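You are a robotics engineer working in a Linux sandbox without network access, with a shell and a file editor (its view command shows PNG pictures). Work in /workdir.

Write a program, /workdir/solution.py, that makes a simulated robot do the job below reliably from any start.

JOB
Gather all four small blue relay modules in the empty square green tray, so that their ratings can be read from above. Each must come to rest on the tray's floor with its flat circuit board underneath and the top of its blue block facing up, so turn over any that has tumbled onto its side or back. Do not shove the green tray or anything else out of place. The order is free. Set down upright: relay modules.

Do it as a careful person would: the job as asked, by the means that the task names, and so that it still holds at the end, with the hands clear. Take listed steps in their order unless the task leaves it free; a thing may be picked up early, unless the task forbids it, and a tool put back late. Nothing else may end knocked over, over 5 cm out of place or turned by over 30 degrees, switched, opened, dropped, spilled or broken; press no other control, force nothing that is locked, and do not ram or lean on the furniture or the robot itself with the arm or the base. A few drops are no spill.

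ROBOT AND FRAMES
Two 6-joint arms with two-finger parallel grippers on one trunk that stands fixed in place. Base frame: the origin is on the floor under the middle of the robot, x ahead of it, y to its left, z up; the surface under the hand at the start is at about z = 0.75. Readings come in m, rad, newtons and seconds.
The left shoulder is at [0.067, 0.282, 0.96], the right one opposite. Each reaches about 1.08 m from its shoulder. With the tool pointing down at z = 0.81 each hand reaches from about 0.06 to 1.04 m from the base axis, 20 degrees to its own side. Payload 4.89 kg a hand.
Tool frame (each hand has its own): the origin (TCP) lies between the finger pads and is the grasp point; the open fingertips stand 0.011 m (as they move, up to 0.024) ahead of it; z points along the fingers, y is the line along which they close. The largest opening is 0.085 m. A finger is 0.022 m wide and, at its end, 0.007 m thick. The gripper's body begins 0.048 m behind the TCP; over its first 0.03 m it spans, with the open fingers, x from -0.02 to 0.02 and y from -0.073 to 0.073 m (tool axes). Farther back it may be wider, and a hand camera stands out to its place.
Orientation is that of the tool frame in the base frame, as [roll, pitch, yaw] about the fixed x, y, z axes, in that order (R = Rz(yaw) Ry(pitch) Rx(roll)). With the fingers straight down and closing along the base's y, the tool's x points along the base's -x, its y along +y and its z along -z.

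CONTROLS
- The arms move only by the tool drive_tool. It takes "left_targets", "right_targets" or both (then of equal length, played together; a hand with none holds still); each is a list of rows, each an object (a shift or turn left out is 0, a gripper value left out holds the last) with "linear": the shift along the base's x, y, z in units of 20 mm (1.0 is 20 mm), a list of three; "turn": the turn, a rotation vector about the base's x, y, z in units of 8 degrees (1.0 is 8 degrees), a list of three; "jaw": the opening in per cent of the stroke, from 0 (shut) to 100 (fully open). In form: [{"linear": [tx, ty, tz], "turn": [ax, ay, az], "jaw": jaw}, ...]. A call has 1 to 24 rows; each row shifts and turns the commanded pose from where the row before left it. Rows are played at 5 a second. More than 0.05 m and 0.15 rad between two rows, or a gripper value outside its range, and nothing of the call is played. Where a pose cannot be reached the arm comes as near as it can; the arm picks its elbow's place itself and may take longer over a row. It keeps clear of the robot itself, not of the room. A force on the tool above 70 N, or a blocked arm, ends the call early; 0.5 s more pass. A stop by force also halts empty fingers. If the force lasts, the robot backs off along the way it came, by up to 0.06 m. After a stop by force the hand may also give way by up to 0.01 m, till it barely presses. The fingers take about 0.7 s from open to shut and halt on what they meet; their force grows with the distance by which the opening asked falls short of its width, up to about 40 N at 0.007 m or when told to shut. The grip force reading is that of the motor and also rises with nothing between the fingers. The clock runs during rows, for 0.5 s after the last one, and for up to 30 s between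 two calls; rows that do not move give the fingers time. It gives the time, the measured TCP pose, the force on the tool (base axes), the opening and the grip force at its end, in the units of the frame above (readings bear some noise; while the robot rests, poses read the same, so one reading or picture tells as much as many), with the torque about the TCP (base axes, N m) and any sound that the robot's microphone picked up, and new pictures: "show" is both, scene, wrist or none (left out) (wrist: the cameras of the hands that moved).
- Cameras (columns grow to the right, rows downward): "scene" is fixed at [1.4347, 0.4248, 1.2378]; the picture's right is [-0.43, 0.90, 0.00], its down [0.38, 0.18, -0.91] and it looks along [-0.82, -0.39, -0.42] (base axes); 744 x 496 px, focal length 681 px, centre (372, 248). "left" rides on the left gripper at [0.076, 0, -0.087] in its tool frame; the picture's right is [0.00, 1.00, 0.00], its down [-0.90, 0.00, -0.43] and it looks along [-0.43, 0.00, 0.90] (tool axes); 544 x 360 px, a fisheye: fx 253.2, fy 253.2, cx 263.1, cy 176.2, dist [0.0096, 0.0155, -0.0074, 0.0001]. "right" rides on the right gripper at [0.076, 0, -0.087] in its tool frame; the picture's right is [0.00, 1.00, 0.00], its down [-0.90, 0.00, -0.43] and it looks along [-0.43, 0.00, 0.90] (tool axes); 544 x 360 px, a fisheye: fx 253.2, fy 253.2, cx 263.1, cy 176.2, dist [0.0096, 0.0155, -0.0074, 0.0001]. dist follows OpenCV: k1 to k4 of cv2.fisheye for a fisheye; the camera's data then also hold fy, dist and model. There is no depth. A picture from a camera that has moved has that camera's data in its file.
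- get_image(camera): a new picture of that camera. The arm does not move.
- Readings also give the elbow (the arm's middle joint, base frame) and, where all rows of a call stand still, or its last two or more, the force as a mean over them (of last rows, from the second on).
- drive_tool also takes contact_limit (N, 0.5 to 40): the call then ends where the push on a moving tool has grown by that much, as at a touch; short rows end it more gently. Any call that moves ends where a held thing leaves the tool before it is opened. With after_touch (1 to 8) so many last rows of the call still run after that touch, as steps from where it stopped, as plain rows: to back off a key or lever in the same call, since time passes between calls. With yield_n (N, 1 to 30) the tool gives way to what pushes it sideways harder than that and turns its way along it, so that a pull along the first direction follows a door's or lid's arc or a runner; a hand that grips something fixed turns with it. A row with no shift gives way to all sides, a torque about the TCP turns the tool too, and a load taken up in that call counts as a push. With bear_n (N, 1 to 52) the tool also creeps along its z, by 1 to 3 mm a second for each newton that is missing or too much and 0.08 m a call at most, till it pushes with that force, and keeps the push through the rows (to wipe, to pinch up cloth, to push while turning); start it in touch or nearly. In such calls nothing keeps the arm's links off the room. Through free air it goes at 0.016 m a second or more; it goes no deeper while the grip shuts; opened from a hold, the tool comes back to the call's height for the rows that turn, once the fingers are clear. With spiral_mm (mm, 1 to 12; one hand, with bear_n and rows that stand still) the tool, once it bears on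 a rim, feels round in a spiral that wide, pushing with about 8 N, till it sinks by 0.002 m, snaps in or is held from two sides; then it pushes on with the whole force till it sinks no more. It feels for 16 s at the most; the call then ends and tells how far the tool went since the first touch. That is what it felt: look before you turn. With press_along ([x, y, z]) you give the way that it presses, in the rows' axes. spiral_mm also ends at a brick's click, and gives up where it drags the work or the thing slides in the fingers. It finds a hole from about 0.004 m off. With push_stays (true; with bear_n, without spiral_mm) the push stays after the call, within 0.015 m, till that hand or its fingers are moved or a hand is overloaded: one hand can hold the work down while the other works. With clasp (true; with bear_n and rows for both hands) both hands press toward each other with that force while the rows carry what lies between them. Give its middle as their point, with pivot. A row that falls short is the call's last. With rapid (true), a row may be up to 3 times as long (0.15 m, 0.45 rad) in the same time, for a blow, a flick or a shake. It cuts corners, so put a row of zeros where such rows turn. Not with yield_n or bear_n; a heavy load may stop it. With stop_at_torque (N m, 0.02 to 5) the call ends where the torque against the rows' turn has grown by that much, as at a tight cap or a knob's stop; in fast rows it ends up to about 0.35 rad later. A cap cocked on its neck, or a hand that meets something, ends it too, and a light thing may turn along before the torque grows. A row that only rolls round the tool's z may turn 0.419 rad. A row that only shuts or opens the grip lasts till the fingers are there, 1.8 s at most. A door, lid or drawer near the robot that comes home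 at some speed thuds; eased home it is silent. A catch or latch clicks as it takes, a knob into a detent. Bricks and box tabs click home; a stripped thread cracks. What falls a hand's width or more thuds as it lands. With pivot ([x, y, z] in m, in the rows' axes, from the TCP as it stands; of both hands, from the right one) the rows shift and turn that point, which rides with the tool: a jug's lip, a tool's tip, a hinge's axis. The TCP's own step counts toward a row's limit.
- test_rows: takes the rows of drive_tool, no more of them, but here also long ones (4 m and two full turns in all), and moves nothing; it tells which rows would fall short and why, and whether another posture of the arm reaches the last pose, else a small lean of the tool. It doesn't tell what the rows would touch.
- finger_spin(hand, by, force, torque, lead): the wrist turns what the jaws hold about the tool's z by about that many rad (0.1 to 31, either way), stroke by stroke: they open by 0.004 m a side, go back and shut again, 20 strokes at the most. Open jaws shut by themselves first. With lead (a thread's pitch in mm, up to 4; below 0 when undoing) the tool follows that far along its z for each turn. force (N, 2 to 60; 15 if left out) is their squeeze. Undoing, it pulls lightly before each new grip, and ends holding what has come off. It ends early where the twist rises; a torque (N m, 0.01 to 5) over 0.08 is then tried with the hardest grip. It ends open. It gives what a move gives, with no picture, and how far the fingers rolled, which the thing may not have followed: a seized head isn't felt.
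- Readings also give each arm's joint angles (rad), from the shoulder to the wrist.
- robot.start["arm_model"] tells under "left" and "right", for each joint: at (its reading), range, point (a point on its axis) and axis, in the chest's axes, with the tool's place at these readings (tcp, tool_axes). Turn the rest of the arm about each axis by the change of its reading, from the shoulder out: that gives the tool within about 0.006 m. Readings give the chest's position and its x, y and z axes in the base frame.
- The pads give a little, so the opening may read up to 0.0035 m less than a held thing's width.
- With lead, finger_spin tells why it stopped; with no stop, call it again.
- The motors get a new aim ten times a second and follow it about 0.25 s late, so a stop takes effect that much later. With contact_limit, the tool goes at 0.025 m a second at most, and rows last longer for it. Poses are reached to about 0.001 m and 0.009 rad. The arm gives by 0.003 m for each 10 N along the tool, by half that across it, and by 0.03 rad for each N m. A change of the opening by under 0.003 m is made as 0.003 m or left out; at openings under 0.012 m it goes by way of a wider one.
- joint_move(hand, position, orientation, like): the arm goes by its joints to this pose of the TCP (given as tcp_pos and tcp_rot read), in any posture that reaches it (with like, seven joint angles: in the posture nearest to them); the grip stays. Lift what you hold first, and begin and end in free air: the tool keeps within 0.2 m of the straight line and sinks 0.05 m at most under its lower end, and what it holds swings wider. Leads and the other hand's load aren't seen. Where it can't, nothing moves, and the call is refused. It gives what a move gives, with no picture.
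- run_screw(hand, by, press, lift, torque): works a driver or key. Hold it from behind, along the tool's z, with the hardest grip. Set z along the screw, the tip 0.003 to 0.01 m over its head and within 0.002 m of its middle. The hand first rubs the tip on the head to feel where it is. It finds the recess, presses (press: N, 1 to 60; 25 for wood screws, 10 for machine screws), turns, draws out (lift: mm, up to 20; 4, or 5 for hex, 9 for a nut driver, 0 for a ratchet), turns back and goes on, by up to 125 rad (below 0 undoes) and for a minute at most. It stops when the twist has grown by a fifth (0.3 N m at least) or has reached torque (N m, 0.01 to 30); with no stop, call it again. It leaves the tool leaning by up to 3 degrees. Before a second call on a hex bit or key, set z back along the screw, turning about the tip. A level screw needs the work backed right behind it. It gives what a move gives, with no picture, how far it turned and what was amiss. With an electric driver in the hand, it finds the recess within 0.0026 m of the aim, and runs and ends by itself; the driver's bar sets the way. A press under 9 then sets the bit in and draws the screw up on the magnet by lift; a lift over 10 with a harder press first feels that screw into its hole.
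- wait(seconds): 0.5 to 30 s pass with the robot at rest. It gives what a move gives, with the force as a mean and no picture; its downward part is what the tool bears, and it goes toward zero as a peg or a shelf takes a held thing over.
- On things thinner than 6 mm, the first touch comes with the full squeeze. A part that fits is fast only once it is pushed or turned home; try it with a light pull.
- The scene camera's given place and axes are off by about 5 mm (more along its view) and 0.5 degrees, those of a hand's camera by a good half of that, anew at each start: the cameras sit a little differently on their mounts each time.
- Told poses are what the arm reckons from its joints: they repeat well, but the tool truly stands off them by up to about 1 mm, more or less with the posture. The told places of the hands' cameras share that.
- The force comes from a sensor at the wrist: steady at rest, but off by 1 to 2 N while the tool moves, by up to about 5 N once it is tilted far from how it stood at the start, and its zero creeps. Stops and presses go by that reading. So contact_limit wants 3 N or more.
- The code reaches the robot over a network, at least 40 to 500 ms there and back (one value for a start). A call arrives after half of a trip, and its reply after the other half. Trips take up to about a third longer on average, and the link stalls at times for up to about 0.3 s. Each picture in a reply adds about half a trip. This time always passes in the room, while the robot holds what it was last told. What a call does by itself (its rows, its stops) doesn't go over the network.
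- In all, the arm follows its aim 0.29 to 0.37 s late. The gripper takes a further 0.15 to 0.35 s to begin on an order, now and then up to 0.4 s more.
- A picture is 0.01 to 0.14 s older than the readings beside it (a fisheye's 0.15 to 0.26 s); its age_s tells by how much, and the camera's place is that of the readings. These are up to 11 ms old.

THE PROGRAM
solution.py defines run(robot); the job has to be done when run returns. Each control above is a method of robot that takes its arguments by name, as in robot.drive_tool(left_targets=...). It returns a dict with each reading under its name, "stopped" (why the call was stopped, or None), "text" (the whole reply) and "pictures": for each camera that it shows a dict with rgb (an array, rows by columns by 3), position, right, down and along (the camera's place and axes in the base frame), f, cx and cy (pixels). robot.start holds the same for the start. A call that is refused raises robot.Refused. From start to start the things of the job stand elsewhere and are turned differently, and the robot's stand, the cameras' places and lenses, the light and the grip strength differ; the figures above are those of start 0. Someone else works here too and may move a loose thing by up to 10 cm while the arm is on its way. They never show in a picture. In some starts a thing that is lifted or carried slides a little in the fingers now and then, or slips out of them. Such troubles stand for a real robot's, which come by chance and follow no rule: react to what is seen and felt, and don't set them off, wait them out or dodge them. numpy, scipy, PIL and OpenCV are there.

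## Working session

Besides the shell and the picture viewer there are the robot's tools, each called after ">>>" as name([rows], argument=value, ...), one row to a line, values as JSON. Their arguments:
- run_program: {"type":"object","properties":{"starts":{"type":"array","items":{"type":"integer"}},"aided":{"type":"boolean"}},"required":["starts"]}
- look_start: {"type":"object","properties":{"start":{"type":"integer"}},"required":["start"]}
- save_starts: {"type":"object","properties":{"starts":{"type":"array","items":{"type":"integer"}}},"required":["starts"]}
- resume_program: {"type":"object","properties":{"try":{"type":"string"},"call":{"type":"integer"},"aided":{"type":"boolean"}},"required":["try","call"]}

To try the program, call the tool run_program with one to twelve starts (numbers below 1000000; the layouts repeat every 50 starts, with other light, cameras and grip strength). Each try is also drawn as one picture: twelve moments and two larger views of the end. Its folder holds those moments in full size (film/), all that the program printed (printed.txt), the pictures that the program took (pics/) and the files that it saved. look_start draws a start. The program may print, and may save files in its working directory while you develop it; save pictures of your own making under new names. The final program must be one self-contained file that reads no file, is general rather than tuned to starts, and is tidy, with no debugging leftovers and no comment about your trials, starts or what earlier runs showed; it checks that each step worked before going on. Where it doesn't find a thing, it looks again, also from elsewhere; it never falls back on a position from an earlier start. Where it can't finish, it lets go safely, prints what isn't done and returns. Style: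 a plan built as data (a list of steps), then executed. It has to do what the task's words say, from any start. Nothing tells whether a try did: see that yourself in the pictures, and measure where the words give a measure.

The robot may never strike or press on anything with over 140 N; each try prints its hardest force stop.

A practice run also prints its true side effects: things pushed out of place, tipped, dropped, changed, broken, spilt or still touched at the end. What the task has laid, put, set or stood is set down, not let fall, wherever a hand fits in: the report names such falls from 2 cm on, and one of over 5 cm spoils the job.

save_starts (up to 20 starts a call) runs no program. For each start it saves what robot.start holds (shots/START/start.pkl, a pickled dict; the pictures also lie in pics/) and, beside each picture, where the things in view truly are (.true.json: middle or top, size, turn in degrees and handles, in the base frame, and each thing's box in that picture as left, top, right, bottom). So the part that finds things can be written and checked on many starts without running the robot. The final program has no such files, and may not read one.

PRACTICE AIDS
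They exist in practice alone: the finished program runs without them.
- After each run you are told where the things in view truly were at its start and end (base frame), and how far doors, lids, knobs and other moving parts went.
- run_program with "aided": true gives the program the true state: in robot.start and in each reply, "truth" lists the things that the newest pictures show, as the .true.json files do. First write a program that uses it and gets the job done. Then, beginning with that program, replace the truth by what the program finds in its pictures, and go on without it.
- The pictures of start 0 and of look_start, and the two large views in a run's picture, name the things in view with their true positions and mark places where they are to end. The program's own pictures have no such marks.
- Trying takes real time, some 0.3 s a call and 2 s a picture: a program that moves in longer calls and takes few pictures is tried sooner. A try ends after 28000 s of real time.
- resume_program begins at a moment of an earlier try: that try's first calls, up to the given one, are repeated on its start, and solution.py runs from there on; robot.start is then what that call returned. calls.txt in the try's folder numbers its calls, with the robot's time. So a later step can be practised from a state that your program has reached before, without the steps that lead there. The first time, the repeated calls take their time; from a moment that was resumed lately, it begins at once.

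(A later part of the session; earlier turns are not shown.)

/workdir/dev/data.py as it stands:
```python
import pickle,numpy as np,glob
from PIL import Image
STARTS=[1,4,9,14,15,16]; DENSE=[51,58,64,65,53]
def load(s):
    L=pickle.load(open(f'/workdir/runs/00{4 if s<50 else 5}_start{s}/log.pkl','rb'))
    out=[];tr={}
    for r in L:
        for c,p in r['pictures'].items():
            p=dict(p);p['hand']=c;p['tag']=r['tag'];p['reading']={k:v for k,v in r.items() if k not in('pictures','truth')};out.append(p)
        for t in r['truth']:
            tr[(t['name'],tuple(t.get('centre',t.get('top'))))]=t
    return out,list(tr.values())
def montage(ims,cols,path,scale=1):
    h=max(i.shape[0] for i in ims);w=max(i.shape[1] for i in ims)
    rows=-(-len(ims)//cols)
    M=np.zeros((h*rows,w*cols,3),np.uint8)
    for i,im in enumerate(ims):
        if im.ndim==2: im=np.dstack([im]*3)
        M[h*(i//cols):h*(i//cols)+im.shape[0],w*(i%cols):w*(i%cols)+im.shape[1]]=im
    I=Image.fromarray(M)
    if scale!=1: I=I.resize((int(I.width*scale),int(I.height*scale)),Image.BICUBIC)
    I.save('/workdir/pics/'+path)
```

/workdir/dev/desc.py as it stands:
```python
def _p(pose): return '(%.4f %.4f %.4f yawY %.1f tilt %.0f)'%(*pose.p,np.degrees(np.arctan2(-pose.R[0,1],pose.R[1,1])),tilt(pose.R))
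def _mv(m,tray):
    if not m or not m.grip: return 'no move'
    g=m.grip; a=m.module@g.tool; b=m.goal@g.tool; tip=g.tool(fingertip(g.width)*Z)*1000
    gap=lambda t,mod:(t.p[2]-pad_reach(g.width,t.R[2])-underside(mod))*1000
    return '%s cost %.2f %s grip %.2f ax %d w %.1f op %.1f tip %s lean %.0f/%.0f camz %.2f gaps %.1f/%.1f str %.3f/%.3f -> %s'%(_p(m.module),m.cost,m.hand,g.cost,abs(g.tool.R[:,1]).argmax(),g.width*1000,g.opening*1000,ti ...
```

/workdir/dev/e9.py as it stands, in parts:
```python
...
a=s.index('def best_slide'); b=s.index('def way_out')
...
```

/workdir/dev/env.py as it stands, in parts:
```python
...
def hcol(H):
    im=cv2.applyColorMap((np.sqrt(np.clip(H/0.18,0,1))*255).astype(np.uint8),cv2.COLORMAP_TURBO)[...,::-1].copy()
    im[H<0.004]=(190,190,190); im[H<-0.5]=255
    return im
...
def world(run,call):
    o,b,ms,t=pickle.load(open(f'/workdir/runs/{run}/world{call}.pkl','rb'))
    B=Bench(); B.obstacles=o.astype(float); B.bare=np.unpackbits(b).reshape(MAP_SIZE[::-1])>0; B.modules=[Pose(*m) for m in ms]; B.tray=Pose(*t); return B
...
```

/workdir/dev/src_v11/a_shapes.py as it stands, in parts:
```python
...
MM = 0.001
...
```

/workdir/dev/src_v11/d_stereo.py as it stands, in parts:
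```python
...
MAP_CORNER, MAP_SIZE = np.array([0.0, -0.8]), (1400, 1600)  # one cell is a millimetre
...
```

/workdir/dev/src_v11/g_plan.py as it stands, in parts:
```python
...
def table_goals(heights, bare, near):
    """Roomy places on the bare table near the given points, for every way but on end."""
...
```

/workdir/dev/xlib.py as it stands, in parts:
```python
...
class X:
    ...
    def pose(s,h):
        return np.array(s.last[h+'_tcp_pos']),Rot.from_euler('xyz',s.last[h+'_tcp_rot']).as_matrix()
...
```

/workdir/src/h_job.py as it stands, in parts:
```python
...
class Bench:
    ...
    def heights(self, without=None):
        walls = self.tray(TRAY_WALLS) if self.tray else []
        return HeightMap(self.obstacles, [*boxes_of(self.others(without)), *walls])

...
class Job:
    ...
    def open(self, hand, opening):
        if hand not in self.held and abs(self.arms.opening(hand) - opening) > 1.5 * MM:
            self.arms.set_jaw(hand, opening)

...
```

View /workdir/pics/ends.png

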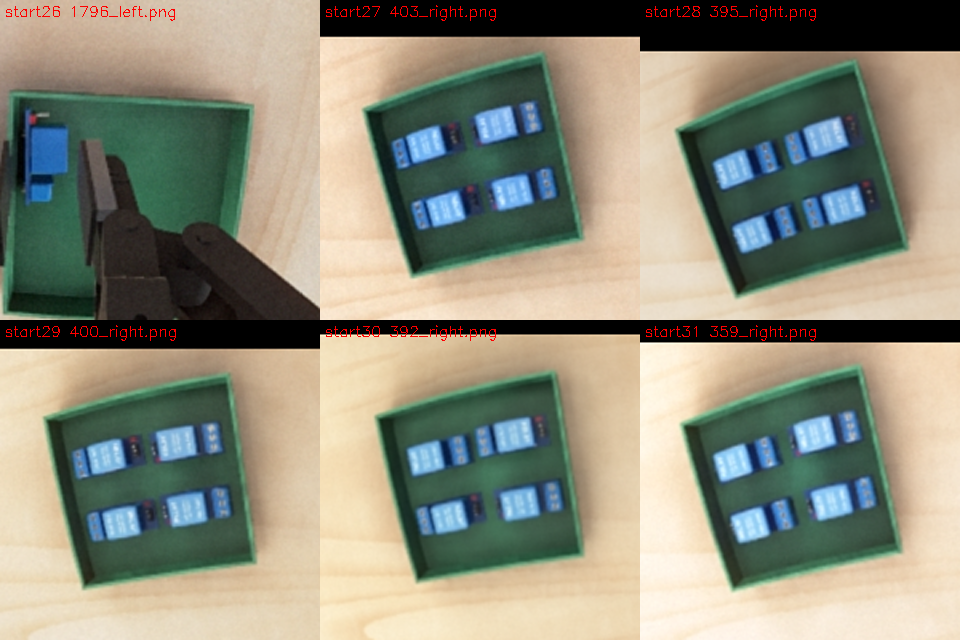

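```bash
cd /workdir; ls runs/027_start26/pics | grep png | awk -F_ '{print $1" "$2}' | sort -n | awk '$1>84 && $1<800 {printf "%s%s ", $1, substr($2,1,1)} END {print ""}'; cat > dev/t50.py <<'EOF'
import sys,glob,cv2,numpy as np
d='/workdir/runs/'+sys.argv[1]; lo,hi=map(int,sys.argv[2:4])
F=sorted(((int(f.split('/')[-1].split('_')[0]),f) for f in glob.glob(d+'/pics/*.png')))
F=[(n,f) for n,f in F if lo<=n<=hi]
sel=[];i=0
while i<len(F):
    if i+3<len(F) and F[i+3][0]-F[i][0]==9: sel.append(F[i+2]); i+=4
    else: sel.append(F[i]); i+=1
ims=[]
for n,f in sel[:30]:
    im=cv2.resize(cv2.imread(f)[:300,70:470],None,fx=0.75,fy=0.75,interpolation=cv2.INTER_AREA); cv2.putText(im,f.split('/')[-1][:-4],(4,16),0,0.5,(0,0,255),2); ims.append(im)
while len(ims)%5: ims.append(ims[0]*0)
cv2.imwrite('/workdir/pics/a.png',np.vstack([np.hstack(ims[i:i+5]) for i in range(0,len(ims),5)]))
EOF
python dev/t50.py 027_start26 125 600
```

```text
085r 088l 089r 093l 094r 098l 099r 108l 111l 115l 118l 127l 140l 153l 156l 159l 162l 167l 170l 173l 176l 183l 197l 200l 203l 207l 216r 230r 233r 236r 239r 249l 263l 266l 269l 272l 281r 293r 296r 299r 302r 312l 328l 331l 334l 337l 346r 359r 362r 365r 368r 379l 393l 396l 399l 402l 405l 408l 411l 414l 422r 436r 439r 442r 445r 449l 450r 453l 454r 457l 458r 461l 462r 465l 466r 469l 470r 474l 475r 478l 479r 482l 483r 486l 487r 490l 491r 494l 495r 498l 499r 502l 503r 506l 507r 510l 511r 515l 516r 519l 520r 523l 524r 527l 528r 531l 532r 537l 538r 541l 542r 545l 546r 549l 550r 553l 554r 557l 558r 561l 562r 565l 566r 569l 570r 573l 574r 577l 578r 582l 583r 586l 587r 590l 591r 594l 595r 598l 599r 602l 603r 606l 607r 610l 611r 614l 615r 618l 619r 624l 625r 628l 629r 632l 633r 636l 637r 640l 641r 644l 645r 648l 649r 652l 653r 656l 657r 660l 661r 664l 665r 668l 669r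 672l 674r 677l 678r 681l 682r 685l 686r 689l 690r 693l 694r 697l 698r 701l 702r 705l 706r 711l 712r 715l 716r 719l 720r 723l 724r 727l 728r 731l 732r 735l 736r 739l 740r 743l 744r 747l 748r 751l 752r 755l 756r 759l 760r 763l 764r 767l 768r 772l 773r 776l 777r 780l 781r 784l 785r 788l 789r 792l 793r 798l 799r 
```

View /workdir/pics/a.png

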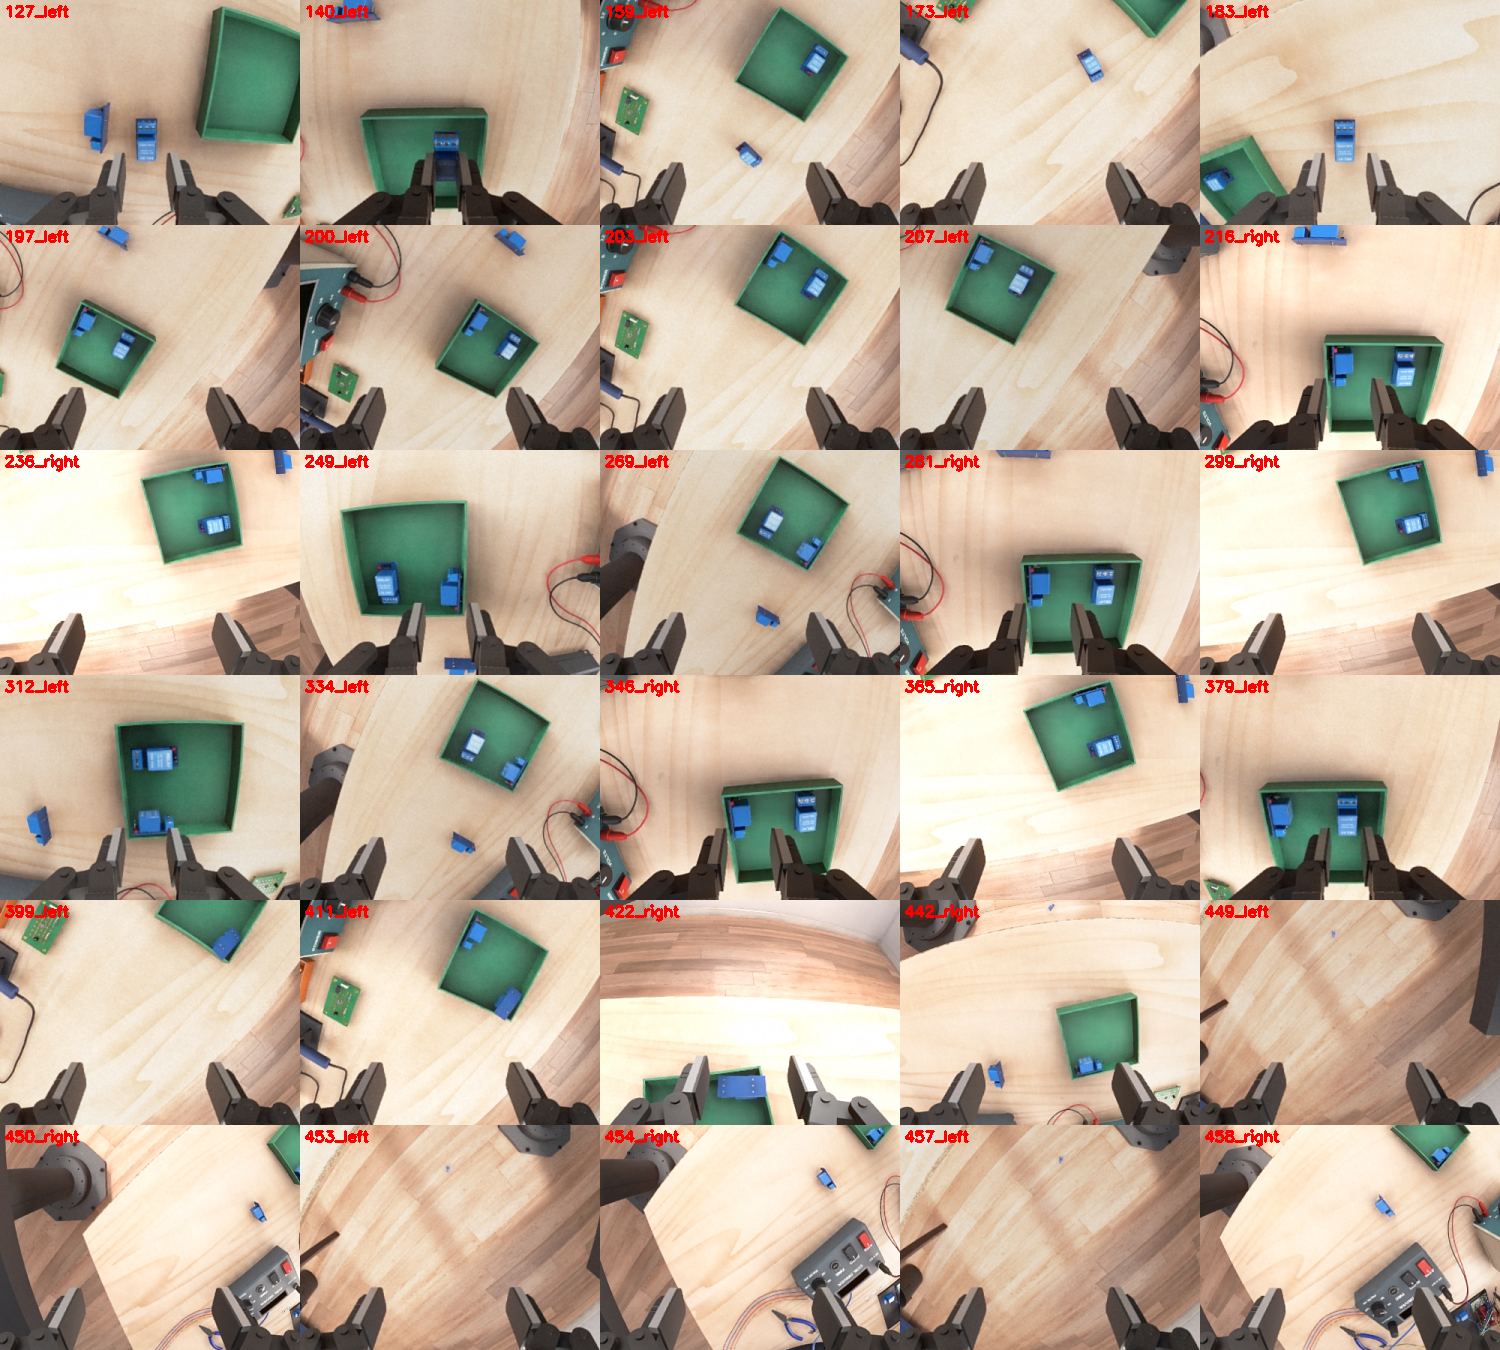

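```bash
cd /workdir; python - <<'EOF'
import json,numpy as np,glob
np.set_printoptions(precision=3,suppress=True)
d='runs/027_start26/pics/'
print(list(json.load(open(d+'422_right.json')).keys()))
for n in (379,393,396,399,402,405,408,411,414,422,436,439,442,445):
    j=json.load(open(glob.glob(d+'%d_*.json'%n)[0]))
    p,r,dn,al=[np.array(j[k]) for k in ('position','right','down','along')]
    x=-0.9*dn-0.43*al; z=-0.43*dn+0.9*al
    print(n,'tcp',p-0.076*x+0.087*z,'z',z,'x',x)
EOF
awk '$1>=352 && $1<=400' runs/027_start26/calls.txt | grep -v wait | awk '{printf "%s:%s:%s ", $1,$2,substr($4,1,3)} END {print ""}'
cd dev; cat > t51.py <<'EOF'
from env import *
B=world('021_start251',84)
H=B.heights()
im=hcol(H.levels[...,0]*MM); im[B.bare&(H.levels[...,0]==0)]=(255,240,200)
for g in table_goals(H,B.bare,[B.tray.p,B.tray.p])[::48]:
    cv2.circle(im,tuple(((g.pose.p[:2]-MAP_CORNER)/MM).astype(int)),8,(255,0,0),2); print(g.cost,g.pose.p)
im=im[300:1400,200:1200]
for k in range(2,12): cv2.putText(im,'%.1f'%(k/10),((k-2)*100,12),0,0.4,(0,0,0))
for k in range(-5,6): cv2.putText(im,'%.1f'%(k/10),(0,(k+5)*100),0,0.4,(0,0,0))
cv2.imwrite('/workdir/pics/a.png',im[...,::-1])
EOF
OMP_NUM_THREADS=1 python t51.py
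```

```text
['position', 'right', 'down', 'along', 'f', 'cx', 'cy', 'fy', 'dist', 'model', 'age_s']
379 tcp [0.695 0.11  0.811] z [-0.001 -0.003 -0.997] x [-0.614 -0.786  0.003]
393 tcp [0.697 0.171 0.891] z [ 0.001 -0.004 -0.997] x [-0.149 -0.986  0.004]
396 tcp [0.805 0.156 0.89 ] z [ 0.001 -0.005 -0.997] x [-0.14  -0.987  0.004]
399 tcp [0.817 0.235 0.89 ] z [-0.001  0.003 -0.997] x [-0.14  -0.988 -0.003]
402 tcp [0.708 0.251 0.89 ] z [ 0.002  0.002 -0.997] x [-0.149 -0.986 -0.002]
405 tcp [0.663 0.106 0.891] z [ 0.004 -0.002 -0.997] x [-0.249 -0.966  0.001]
408 tcp [0.77  0.079 0.89 ] z [-0.    -0.    -0.997] x [-0.249 -0.966  0.   ]
411 tcp [0.79  0.156 0.891] z [-0.    -0.    -0.997] x [-0.249 -0.966  0.   ]
414 tcp [0.683 0.184 0.89 ] z [-0.    -0.    -0.997] x [-0.248 -0.966  0.   ]
422 tcp [0.72  0.151 0.811] z [-0.493  0.674 -0.546] x [-0.44   0.347  0.825]
436 tcp [0.681 0.228 0.89 ] z [-0.003  0.002 -0.997] x [-0.604  0.794  0.003]
439 tcp [0.593 0.162 0.89 ] z [-0.003  0.002 -0.998] x [-0.604  0.794  0.004]
442 tcp [0.642 0.098 0.89 ] z [-0.002  0.002 -0.998] x [-0.604  0.794  0.003]
445 tcp [0.73  0.164 0.89 ] z [-0.001 -0.003 -0.997] x [-0.599  0.797 -0.002]
352:697.2:get 353:699.0:dri 355:700.7:get 356:702.5:dri 358:704.2:get 359:708.3:dri 361:710.0:get 362:711.9:dri 364:713.5:get 365:715.2:dri 367:716.9:get 368:718.7:dri 370:720.3:get 371:734.5:dri 372:736.4:dri 373:742.6:dri 374:745.2:dri 375:747.4:dri 377:749.1:get 378:750.5:dri 379:754.0:dri 380:755.9:dri 381:758.6:dri 382:760.4:dri 383:761.7:dri 384:766.0:dri 385:767.3:dri 386:768.6:dri 387:770.6:dri 388:773.9:dri 390:775.5:get 391:777.4:dri 393:779.1:get 394:780.9:dri 396:782.7:get 397:784.5:dri 399:786.2:get 400:789.3:dri 
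7.281604607548484 [0.78   0.235  0.7587]
7.55670302829904 [0.825  0.265  0.7587]
7.54837449241803 [0.78   0.295  0.7587]
7.8517993250252065 [0.825  0.325  0.7587]
7.927400411952283 [ 0.72   -0.035   0.7587]
```

View /workdir/pics/a.png

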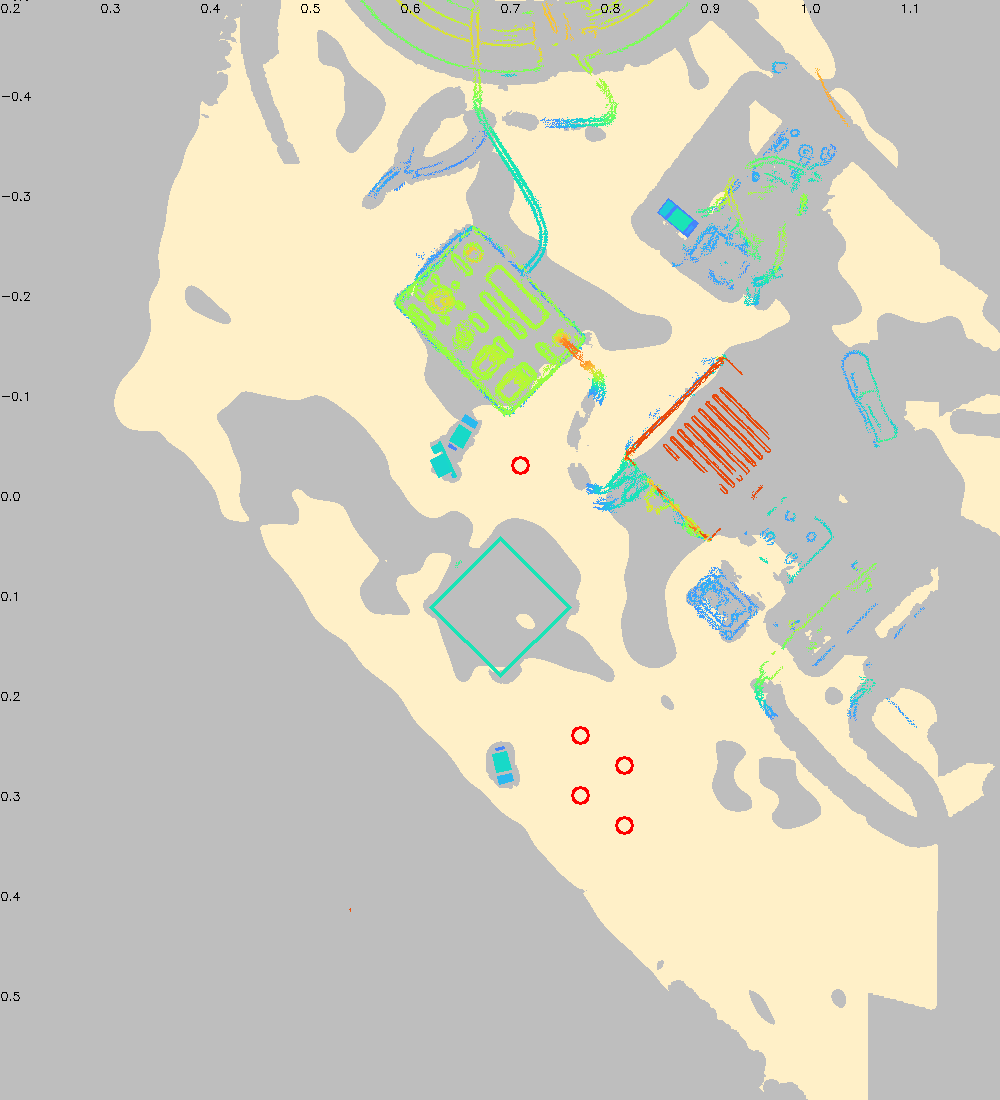

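```bash
cd /workdir; md5sum solution.py; wc -l src/*; cat src/g_plan.py
```

```text
4d874b7d6b36555cb65616b904df3a26  solution.py
  136 src/a_shapes.py
   87 src/b_camera.py
  140 src/c_fit.py
   84 src/d_stereo.py
  244 src/e_find.py
  107 src/f_arms.py
  299 src/g_plan.py
  455 src/h_job.py
 1552 total


# ---------------------------------------------------------------------------- keeping clear

MODULE_POINTS = surface_points([SOLDER_PINS, TERMINAL, BLOCK], 5 * MM)
SHUT_TIPS = surface_points([box((-11, 11), (-7, 7), (0, 1))], 3 * MM) + fingertip(0) * Z
WRIST_UNDERSIDE = 0.045 * np.array([-Z] + [turn(Z, k * np.pi / 5) @ turn(Y, dip) @ X
                                           for dip in (0, 0.5, 1.0) for k in range(10)])


@lru_cache(maxsize=None)
def hand_points(opening_mm):
    """Points on either pad and on the rest of the hand, in the tool frame."""
    boxes = finger_boxes(opening_mm * MM)
    return (surface_points(boxes[:2], 4 * MM), surface_points(boxes[2:4], 4 * MM),
            surface_points(boxes[4:] + HAND_FITTINGS, 13 * MM))


def swept_points(width, opening):
    """Points in the room that the pads cross as they close, in the tool frame."""
    spans = np.outer((-1, 1), np.arange(width, opening, 4 * MM) / 2).ravel()
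    depths = fingertip(width) - np.array([2, 10, 18]) * MM
    return np.reshape(list(itertools.product((-8 * MM, 0, 8 * MM), spans, depths)), (-1, 3))


def arm_points(hand, tool, opening):
    """Points on either pad, on the rest of the hand, and on the wrist and forearm."""
    posture = posture_at(hand, tool)
    joints = [tool(-0.135 * Z), *posture.wrist_joints, (posture.wrist_joints[-1] + posture.elbow()) / 2]
    middles = np.vstack([np.linspace(a, b + 0.15 * (b - a), 4) for a, b in zip(joints, joints[1:])])
    return [*map(tool, hand_points(round(opening / MM))), (middles[:, None] + WRIST_UNDERSIDE).reshape(-1, 3)]


class HeightMap:
    """The heights of the obstacles, as they are and grown sideways and upward in steps."""

    STEP, MARGIN = 2 * MM, 20 * MM

    def __init__(self, points, boxes):
        heights = np.zeros(MAP_SIZE[::-1], np.uint8)
        for corners in sorted(boxes, key=lambda corners: corners[:, 2].max()):
            outline = ((corners[:, :2] - MAP_CORNER) / MM).round().astype(np.int32)
            cv2.fillConvexPoly(heights, cv2.convexHull(outline), (corners[:, 2].max() - TABLE) / MM)
        np.maximum.at(heights, self.cells(points), np.clip((points[:, 2] - TABLE) / MM, 0, 230).astype(np.uint8))
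        levels = [heights]
        for _ in range(round(self.MARGIN / self.STEP)):
            wider = cv2.dilate(levels[-1], disc(self.STEP / MM))
            levels.append(wider + (wider > 0) * np.uint8(self.STEP / MM))
        self.levels = np.dstack(levels)
        self.skyline = cv2.dilate(levels[-1], np.ones((35, 35), np.uint8))

    @staticmethod
    def cells(points):
        cells = np.clip(((points[..., :2] - MAP_CORNER) / MM + 0.5).astype(int), 0, np.subtract(MAP_SIZE, 1))
        return cells[..., 1], cells[..., 0]

    def is_free(self, points):
        return (self.levels[self.cells(points)][:, 0] < np.maximum((points[:, 2] - TABLE) / MM, 1)).all()

    def crowding(self, points, wanted):
        """A cost for coming nearer to an obstacle than wanted."""
        clear = self.levels[self.cells(points)] < np.maximum((points[:, 2:] - TABLE) / MM, 1)
        gap, hits = clear.all(axis=0).sum() * self.STEP, (~clear[:, 0]).sum()
        return 4 * max(1 - gap / wanted, 0) ** 2 + 4 * np.log1p(hits)

    def rise_to_clear(self, points):
        """How far the points have to go up to keep a wide berth from the table and all on it."""
        tops = TABLE + np.maximum(self.skyline[self.cells(points)] * MM, self.MARGIN)
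        return (tops - points[:, 2]).max()


# ---------------------------------------------------------------------------- choosing a move

Grip = namedtuple("Grip", "cost tool width opening")  # the tool's pose is in the module's frame
Goal = namedtuple("Goal", "cost pose")
Move = namedtuple("Move", "cost hand module grip goal")

RELEASE_GAP = 6 * MM
STROKE = 8 * MM  # a module is slid by whole strokes
HEADINGS = [turn(Z, k * np.pi / 8) for k in range(16)]
MAX_LEAN = np.radians(68)
SLOTS = np.array([[x, y, 0] for x in (-18, 18) for y in (-22.2, 22.2)]) * MM
SOLID_PARTS = np.array([BOARD, TERMINAL, BLOCK])


def floor_cost(gap):
    """A cost for bringing the pads within that gap of the surface under a module."""
    return np.maximum(1 - gap / (6 * MM), 0) ** 2 * 0.6 + np.maximum(1 - gap / MM, 0)


def pad_reach(width, up):
    """How far the closed pads reach below the TCP; up is given in the tool's axes."""
    return -(pad_boxes(width) @ up).min()


def grips_along(axis, R, ups):
    """The grips of a tool turned by R, which closes along one of the module's axes."""
    sides, depths = np.arange(-15, 16, 1.5) * MM, np.arange(-12, 12, 0.5) * MM
    sides += BLOCK.mean(axis=0) @ R[:, 0]
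    spans = np.sort(SOLID_PARTS[:, [0, 7], axis])

    def covered(slack, lift=np.zeros(3)):
        """The area of each part that a pad covers, for each place of its tip."""
        areas = []
        for low, high in SOLID_PARTS[:, [0, 7]]:
            shares = np.insert(np.indices((12, 12)).reshape(2, -1).T + 0.5, axis, 0, axis=1) / 12
            x, _, z = ((low + shares * (high - low) - lift) @ R).T
            count = (abs(x - sides[:, None]) < 11 * MM + slack).astype(float) @ (z[:, None] < depths + slack)
            areas.append(count / len(x) * np.delete(high - low, axis).prod())
        return np.dstack(areas)

    surely, maybe = covered(-1.5 * MM), covered(2 * MM) > 0
    passed = sum(covered(2 * MM, height * MM * up) for up in ups for height in (0, 8, 16)) > 0
    best = {}
    for (i, j), parts in ((ij, maybe[ij]) for ij in zip(*np.nonzero(surely.any(axis=2)))):
        ends = spans[parts, 0].min(), spans[parts, 1].max()
        area = min(surely[i, j, abs(spans[:, k] - ends[k]) < 0.5 * MM].sum() for k in (0, 1))
        if area == 0:
            continue
        width, middle = ends[1] - ends[0], np.mean(ends)
        tool = Pose(R @ [sides[i], 0, depths[j] - fingertip(width)] + middle * R[:, 1], R)
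        gaps = [tool.p @ up - pad_reach(width, up @ R) - (MODULE_CORNERS @ up).min() for up in ups]
        shallow = max(1 - np.sqrt(surely[i, j] @ (1, 0.4, 1)) / (13 * MM), 0)
        cost = 24 * shallow ** 2 + 2 * np.exp(-np.sqrt(area) / (3 * MM)) + sum(map(floor_cost, gaps))
        grip = Grip(cost, tool, width, 2 * abs(spans[passed[i, j]] - middle).max() + RELEASE_GAP)
        if gaps[0] > MM and cost < best.get((i // 2, ends), (10,))[0]:
            best[i // 2, ends] = grip
    return list(best.values())


def grip_families(ups, leans=(0, 5, -5, 10, -10, 15, -15, 22, -22, 30, -30, 40, -40)):
    """Lists of like grips for a module whose up direction, in its own frame, is one now and another later."""
    for axis, closing in enumerate(np.eye(3)):
        if abs(ups @ closing).max() > 0.65:
            continue
        down = -unit(ups.sum(axis=0) * (1 - closing))
        for lean in np.radians(leans):
            along = turn(closing, lean) @ down
            if (ups @ -along).min() < np.cos(MAX_LEAN - 0.1):
                continue
            tight = grips_along(axis, np.column_stack([np.cross(closing, along), closing, along]), ups)
            grips = [grip._replace(cost=grip.cost + extra, opening=grip.opening + wider * MM)
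                     for grip in tight for extra, wider in ((0.9, 1), (0, 9))]
            yield grips
            yield [grip._replace(tool=grip.tool @ Pose(np.zeros(3), turn(Z, np.pi))) for grip in grips]


def pose_cost(heights, hand, tool, opening, blocked):
    """What speaks against having a hand there: what it comes near or has met before, its lean and stretch."""
    posture, lean = posture_at(hand, tool), np.arccos(min(-tool.R[2, 2], 1))
    above = posture_at(hand, tool.shifted(0.1 * Z))
    roll = abs(posture.roll(tool.R))
    if lean > MAX_LEAN or roll > 2.9 or not (posture.reaches() and above.reaches()):
        return np.inf
    groups = arm_points(hand, tool, opening)
    lowest = min(points[:, 2].min() for points in groups[2:]) - TABLE
    crowding = [heights.crowding(points, wanted * MM) for points, wanted in zip(groups, (6, 6, 18, 22))]
    return (sum(max(cost, 3 * cost - 8) for cost in crowding)
            + (4 * max(1 - lowest / (18 * MM), 0)) ** 2 + 3 * sum(tool.near(other, 12 * MM, 20) for other in blocked)
            + lean ** 2 + 0.05 * roll + 0.5 * above.stretch + ramp(above.stretch, 0.78, 0.82))


def best_goal(heights, hand, held, opening, goals, blocked, bound=np.inf):
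    """The cheapest goal, with its whole cost, for a module held like that; None if none is under the bound."""
    best, grip = None, held.inverse()
    for goal in goals:
        if goal.cost < bound:
            tool = goal.pose @ grip
            gap = tool.p[2] - pad_reach(opening, tool.R[2]) - underside(goal.pose)
            cost = goal.cost + floor_cost(gap) + pose_cost(heights, hand, tool, opening, blocked)
            if cost < bound:
                best, bound = Goal(cost, goal.pose), cost
    return best


def best_picks(heights, module, families, blocked, bound):
    """For each hand and family of grips, the cheapest way under the bound to pick a module up; the best first."""
    picks = []
    for grips, hand in itertools.product(families, HANDS):
        pick = Move(bound, hand, module, None, None)
        for grip in sorted(grips, key=lambda grip: grip.cost):
            tool = module @ grip.tool
            if grip.cost < pick.cost and heights.is_free(tool(swept_points(grip.width, grip.opening))):
                cost = grip.cost + pose_cost(heights, hand, tool, grip.opening, blocked)
                pick = pick._replace(cost=cost, grip=grip) if cost < pick.cost else pick
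        picks += [pick] if pick.grip else []
    return sorted(picks, key=lambda pick: pick.cost)


def best_move(heights, module, goals, blocked):
    """The cheapest way to take a module to one of the goals, if there is one."""
    best, bound, rests = None, np.inf, {}
    for goal in sorted(goals, key=lambda goal: goal.cost):
        rests.setdefault(tuple(goal.pose.R[2].round(3)), []).append(goal)
    for up, goals in rests.items():
        if goals[0].cost >= bound:
            break
        families = grip_families(np.array([module.R[2], up]))
        for pick in best_picks(heights, module, families, blocked, bound - goals[0].cost):
            goal = best_goal(heights, pick.hand, pick.grip.tool.inverse(), pick.grip.width + RELEASE_GAP,
                             goals, blocked, bound - pick.cost)
            if goal:
                bound = pick.cost + goal.cost
                best = pick._replace(cost=bound, goal=goal.pose)
    return best


def presses_on(heights, module):
    """Grips of no width: ways to set the shut fingertips on a module's top, best well clear of all else."""
    points, middle = module(MODULE_POINTS), module(BLOCK).mean(axis=0)[:2]
    top = np.r_[middle, points[norm(points[:, :2] - middle) < 12 * MM, 2].max()]
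    asides = [np.zeros(3)] + [distance * MM * R @ X for distance in (3, 6, 9) for R in HEADINGS]
    for aside, R in itertools.product(asides, HEADINGS):
        tool = Pose(top + aside + fingertip(0) * Z, R @ POINTING_DOWN)
        cost = (norm(aside) / (7 * MM)) ** 2 + 3 * heights.crowding(tool(SHUT_TIPS), 10 * MM)
        yield Grip(cost, module.inverse() @ tool, 0, 0)


def best_slide(heights, module, goals, blocked):
    """The cheapest way to drag a hemmed-in module to where it is easy to grip, with the cost of the move from there."""
    core = module(MODULE_POINTS * (0.65, 0.85, 0.65))
    from_above = list(grip_families(module.R[[2, 2]], leans=[0]))
    best, bound = None, 25.0
    presses = best_picks(heights, module, [list(presses_on(heights, module))], blocked, 12)
    for press, R in itertools.product(presses[:1], HEADINGS):
        for shift in np.outer((1, 2, 3), STROKE * R @ X):
            if not heights.is_free(core + shift):
                break
            end = module.shifted(shift)
            cost = 1 + press.cost + 50 * norm(shift) + pose_cost(heights, press.hand, end @ press.grip.tool, 0, [])
            for pick in best_picks(heights, end, from_above, [], bound - cost)[:1]:
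                best, bound = press._replace(cost=cost, goal=end), cost + pick.cost
    onward = best and best_move(heights, best.goal, goals, blocked)
    return onward and best._replace(cost=best.cost + onward.cost)


def way_out(heights, hand, tool, held, opening):
    """The short lift, straight or slanted, that takes a gripped module best away from what it could catch on."""
    points = (tool @ held)(MODULE_POINTS)

    def cost(aside):
        shifts = [share * (aside + up) for share in (0.3, 0.65, 1)]
        return (np.mean([pose_cost(heights, hand, tool.shifted(shift), opening, []) for shift in shifts])
                + heights.crowding(points + aside + up / 2, 16 * MM) + 10 * norm(aside))

    up, ahead = 14 * MM * Z, 16 * MM * unit(tool.R[:, 1] * (1, 1, 0))
    return up + min([np.zeros(3)] + [turn(Z, k * np.pi / 2) @ ahead for k in range(4)], key=cost)


def spaced_out(goals, distance, count):
    """The cheapest goals that differ from each other."""
    return distinct(sorted(goals, key=lambda goal: goal.cost), distance, 20, count)


def tray_goals(heights, tray):
    """Places in the tray: its free slots, and at a higher cost wherever else a module fits in."""
    goals, nudges = [], np.arange(-12, 21, 2) * MM
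    for slot, dx, dy, quarter in itertools.product(SLOTS, nudges, nudges, (0, 1)):
        pose = tray @ standing(turn(Z, quarter * np.pi / 2), slot - np.sign(slot) * (dx, dy, 0), TRAY_FLOOR)
        crowding = heights.crowding(pose(MODULE_POINTS), 6 * MM)
        if crowding < 2:
            off_slot = np.hypot(dx, dy) / MM + 15 * quarter
            goals.append(Goal(crowding + np.interp(off_slot, (0, 2, 6, 40), (0, 1, 8, 10)), pose))
    return [Goal(cost, pose.nudged(np.r_[0, 0, 0, angle * Z]))
            for cost, pose in spaced_out(goals, 1.5 * MM, 8) + spaced_out(goals, 8 * MM, 10) for angle in (0, np.pi)]


def work_left(R):
    """A cost for the moves that a module lying like that on the table still needs."""
    return 6 + 12 * round(tilt(R) / 90)


@lru_cache(maxsize=None)
def onward_grips(rest):
    """Typical grips for the next move of a module that lies in one of the first four RESTS."""
    ups = np.array([RESTS[rest][2], RESTS[(0, 0, 0, 1)[rest]][2]])
    return [min(grips, key=lambda grip: grip.cost) for grips in grip_families(ups, leans=[0]) if grips]


def onward_cost(heights, pose, rest):
    """What would speak against picking a module up again from there."""
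    return min(pose_cost(heights, hand, pose @ grip.tool, grip.opening, [])
               for hand in HANDS for grip in onward_grips(rest))


def table_goals(heights, bare, near):
    """Roomy places on the bare table near the given points, for every way but on end."""
    free = bare & (heights.levels[..., 2] == 0)
    room = cv2.distanceTransform(free.astype(np.uint8), cv2.DIST_L2, 5)[::15, ::15] * MM
    spots = []
    for row, column in np.argwhere(room > 25 * MM):
        place = np.r_[MAP_CORNER + 15 * MM * np.array([column, row]), TABLE]
        cost = 3 * max(1 - room[row, column] / 0.06, 0) + sum(3 * norm(place - point) for point in near)
        spots.append(Goal(cost, Pose(place, np.eye(3))))
    goals = []
    for (cost, spot), rest, k in itertools.product(spaced_out(spots, 0.05, 5), range(4), range(12)):
        pose = standing(turn(Z, k * np.pi / 6) @ RESTS[rest], spot.p, TABLE)
        goals.append(Goal(cost + work_left(pose.R) + min(onward_cost(heights, pose, rest), 12), pose))
    return goals
```

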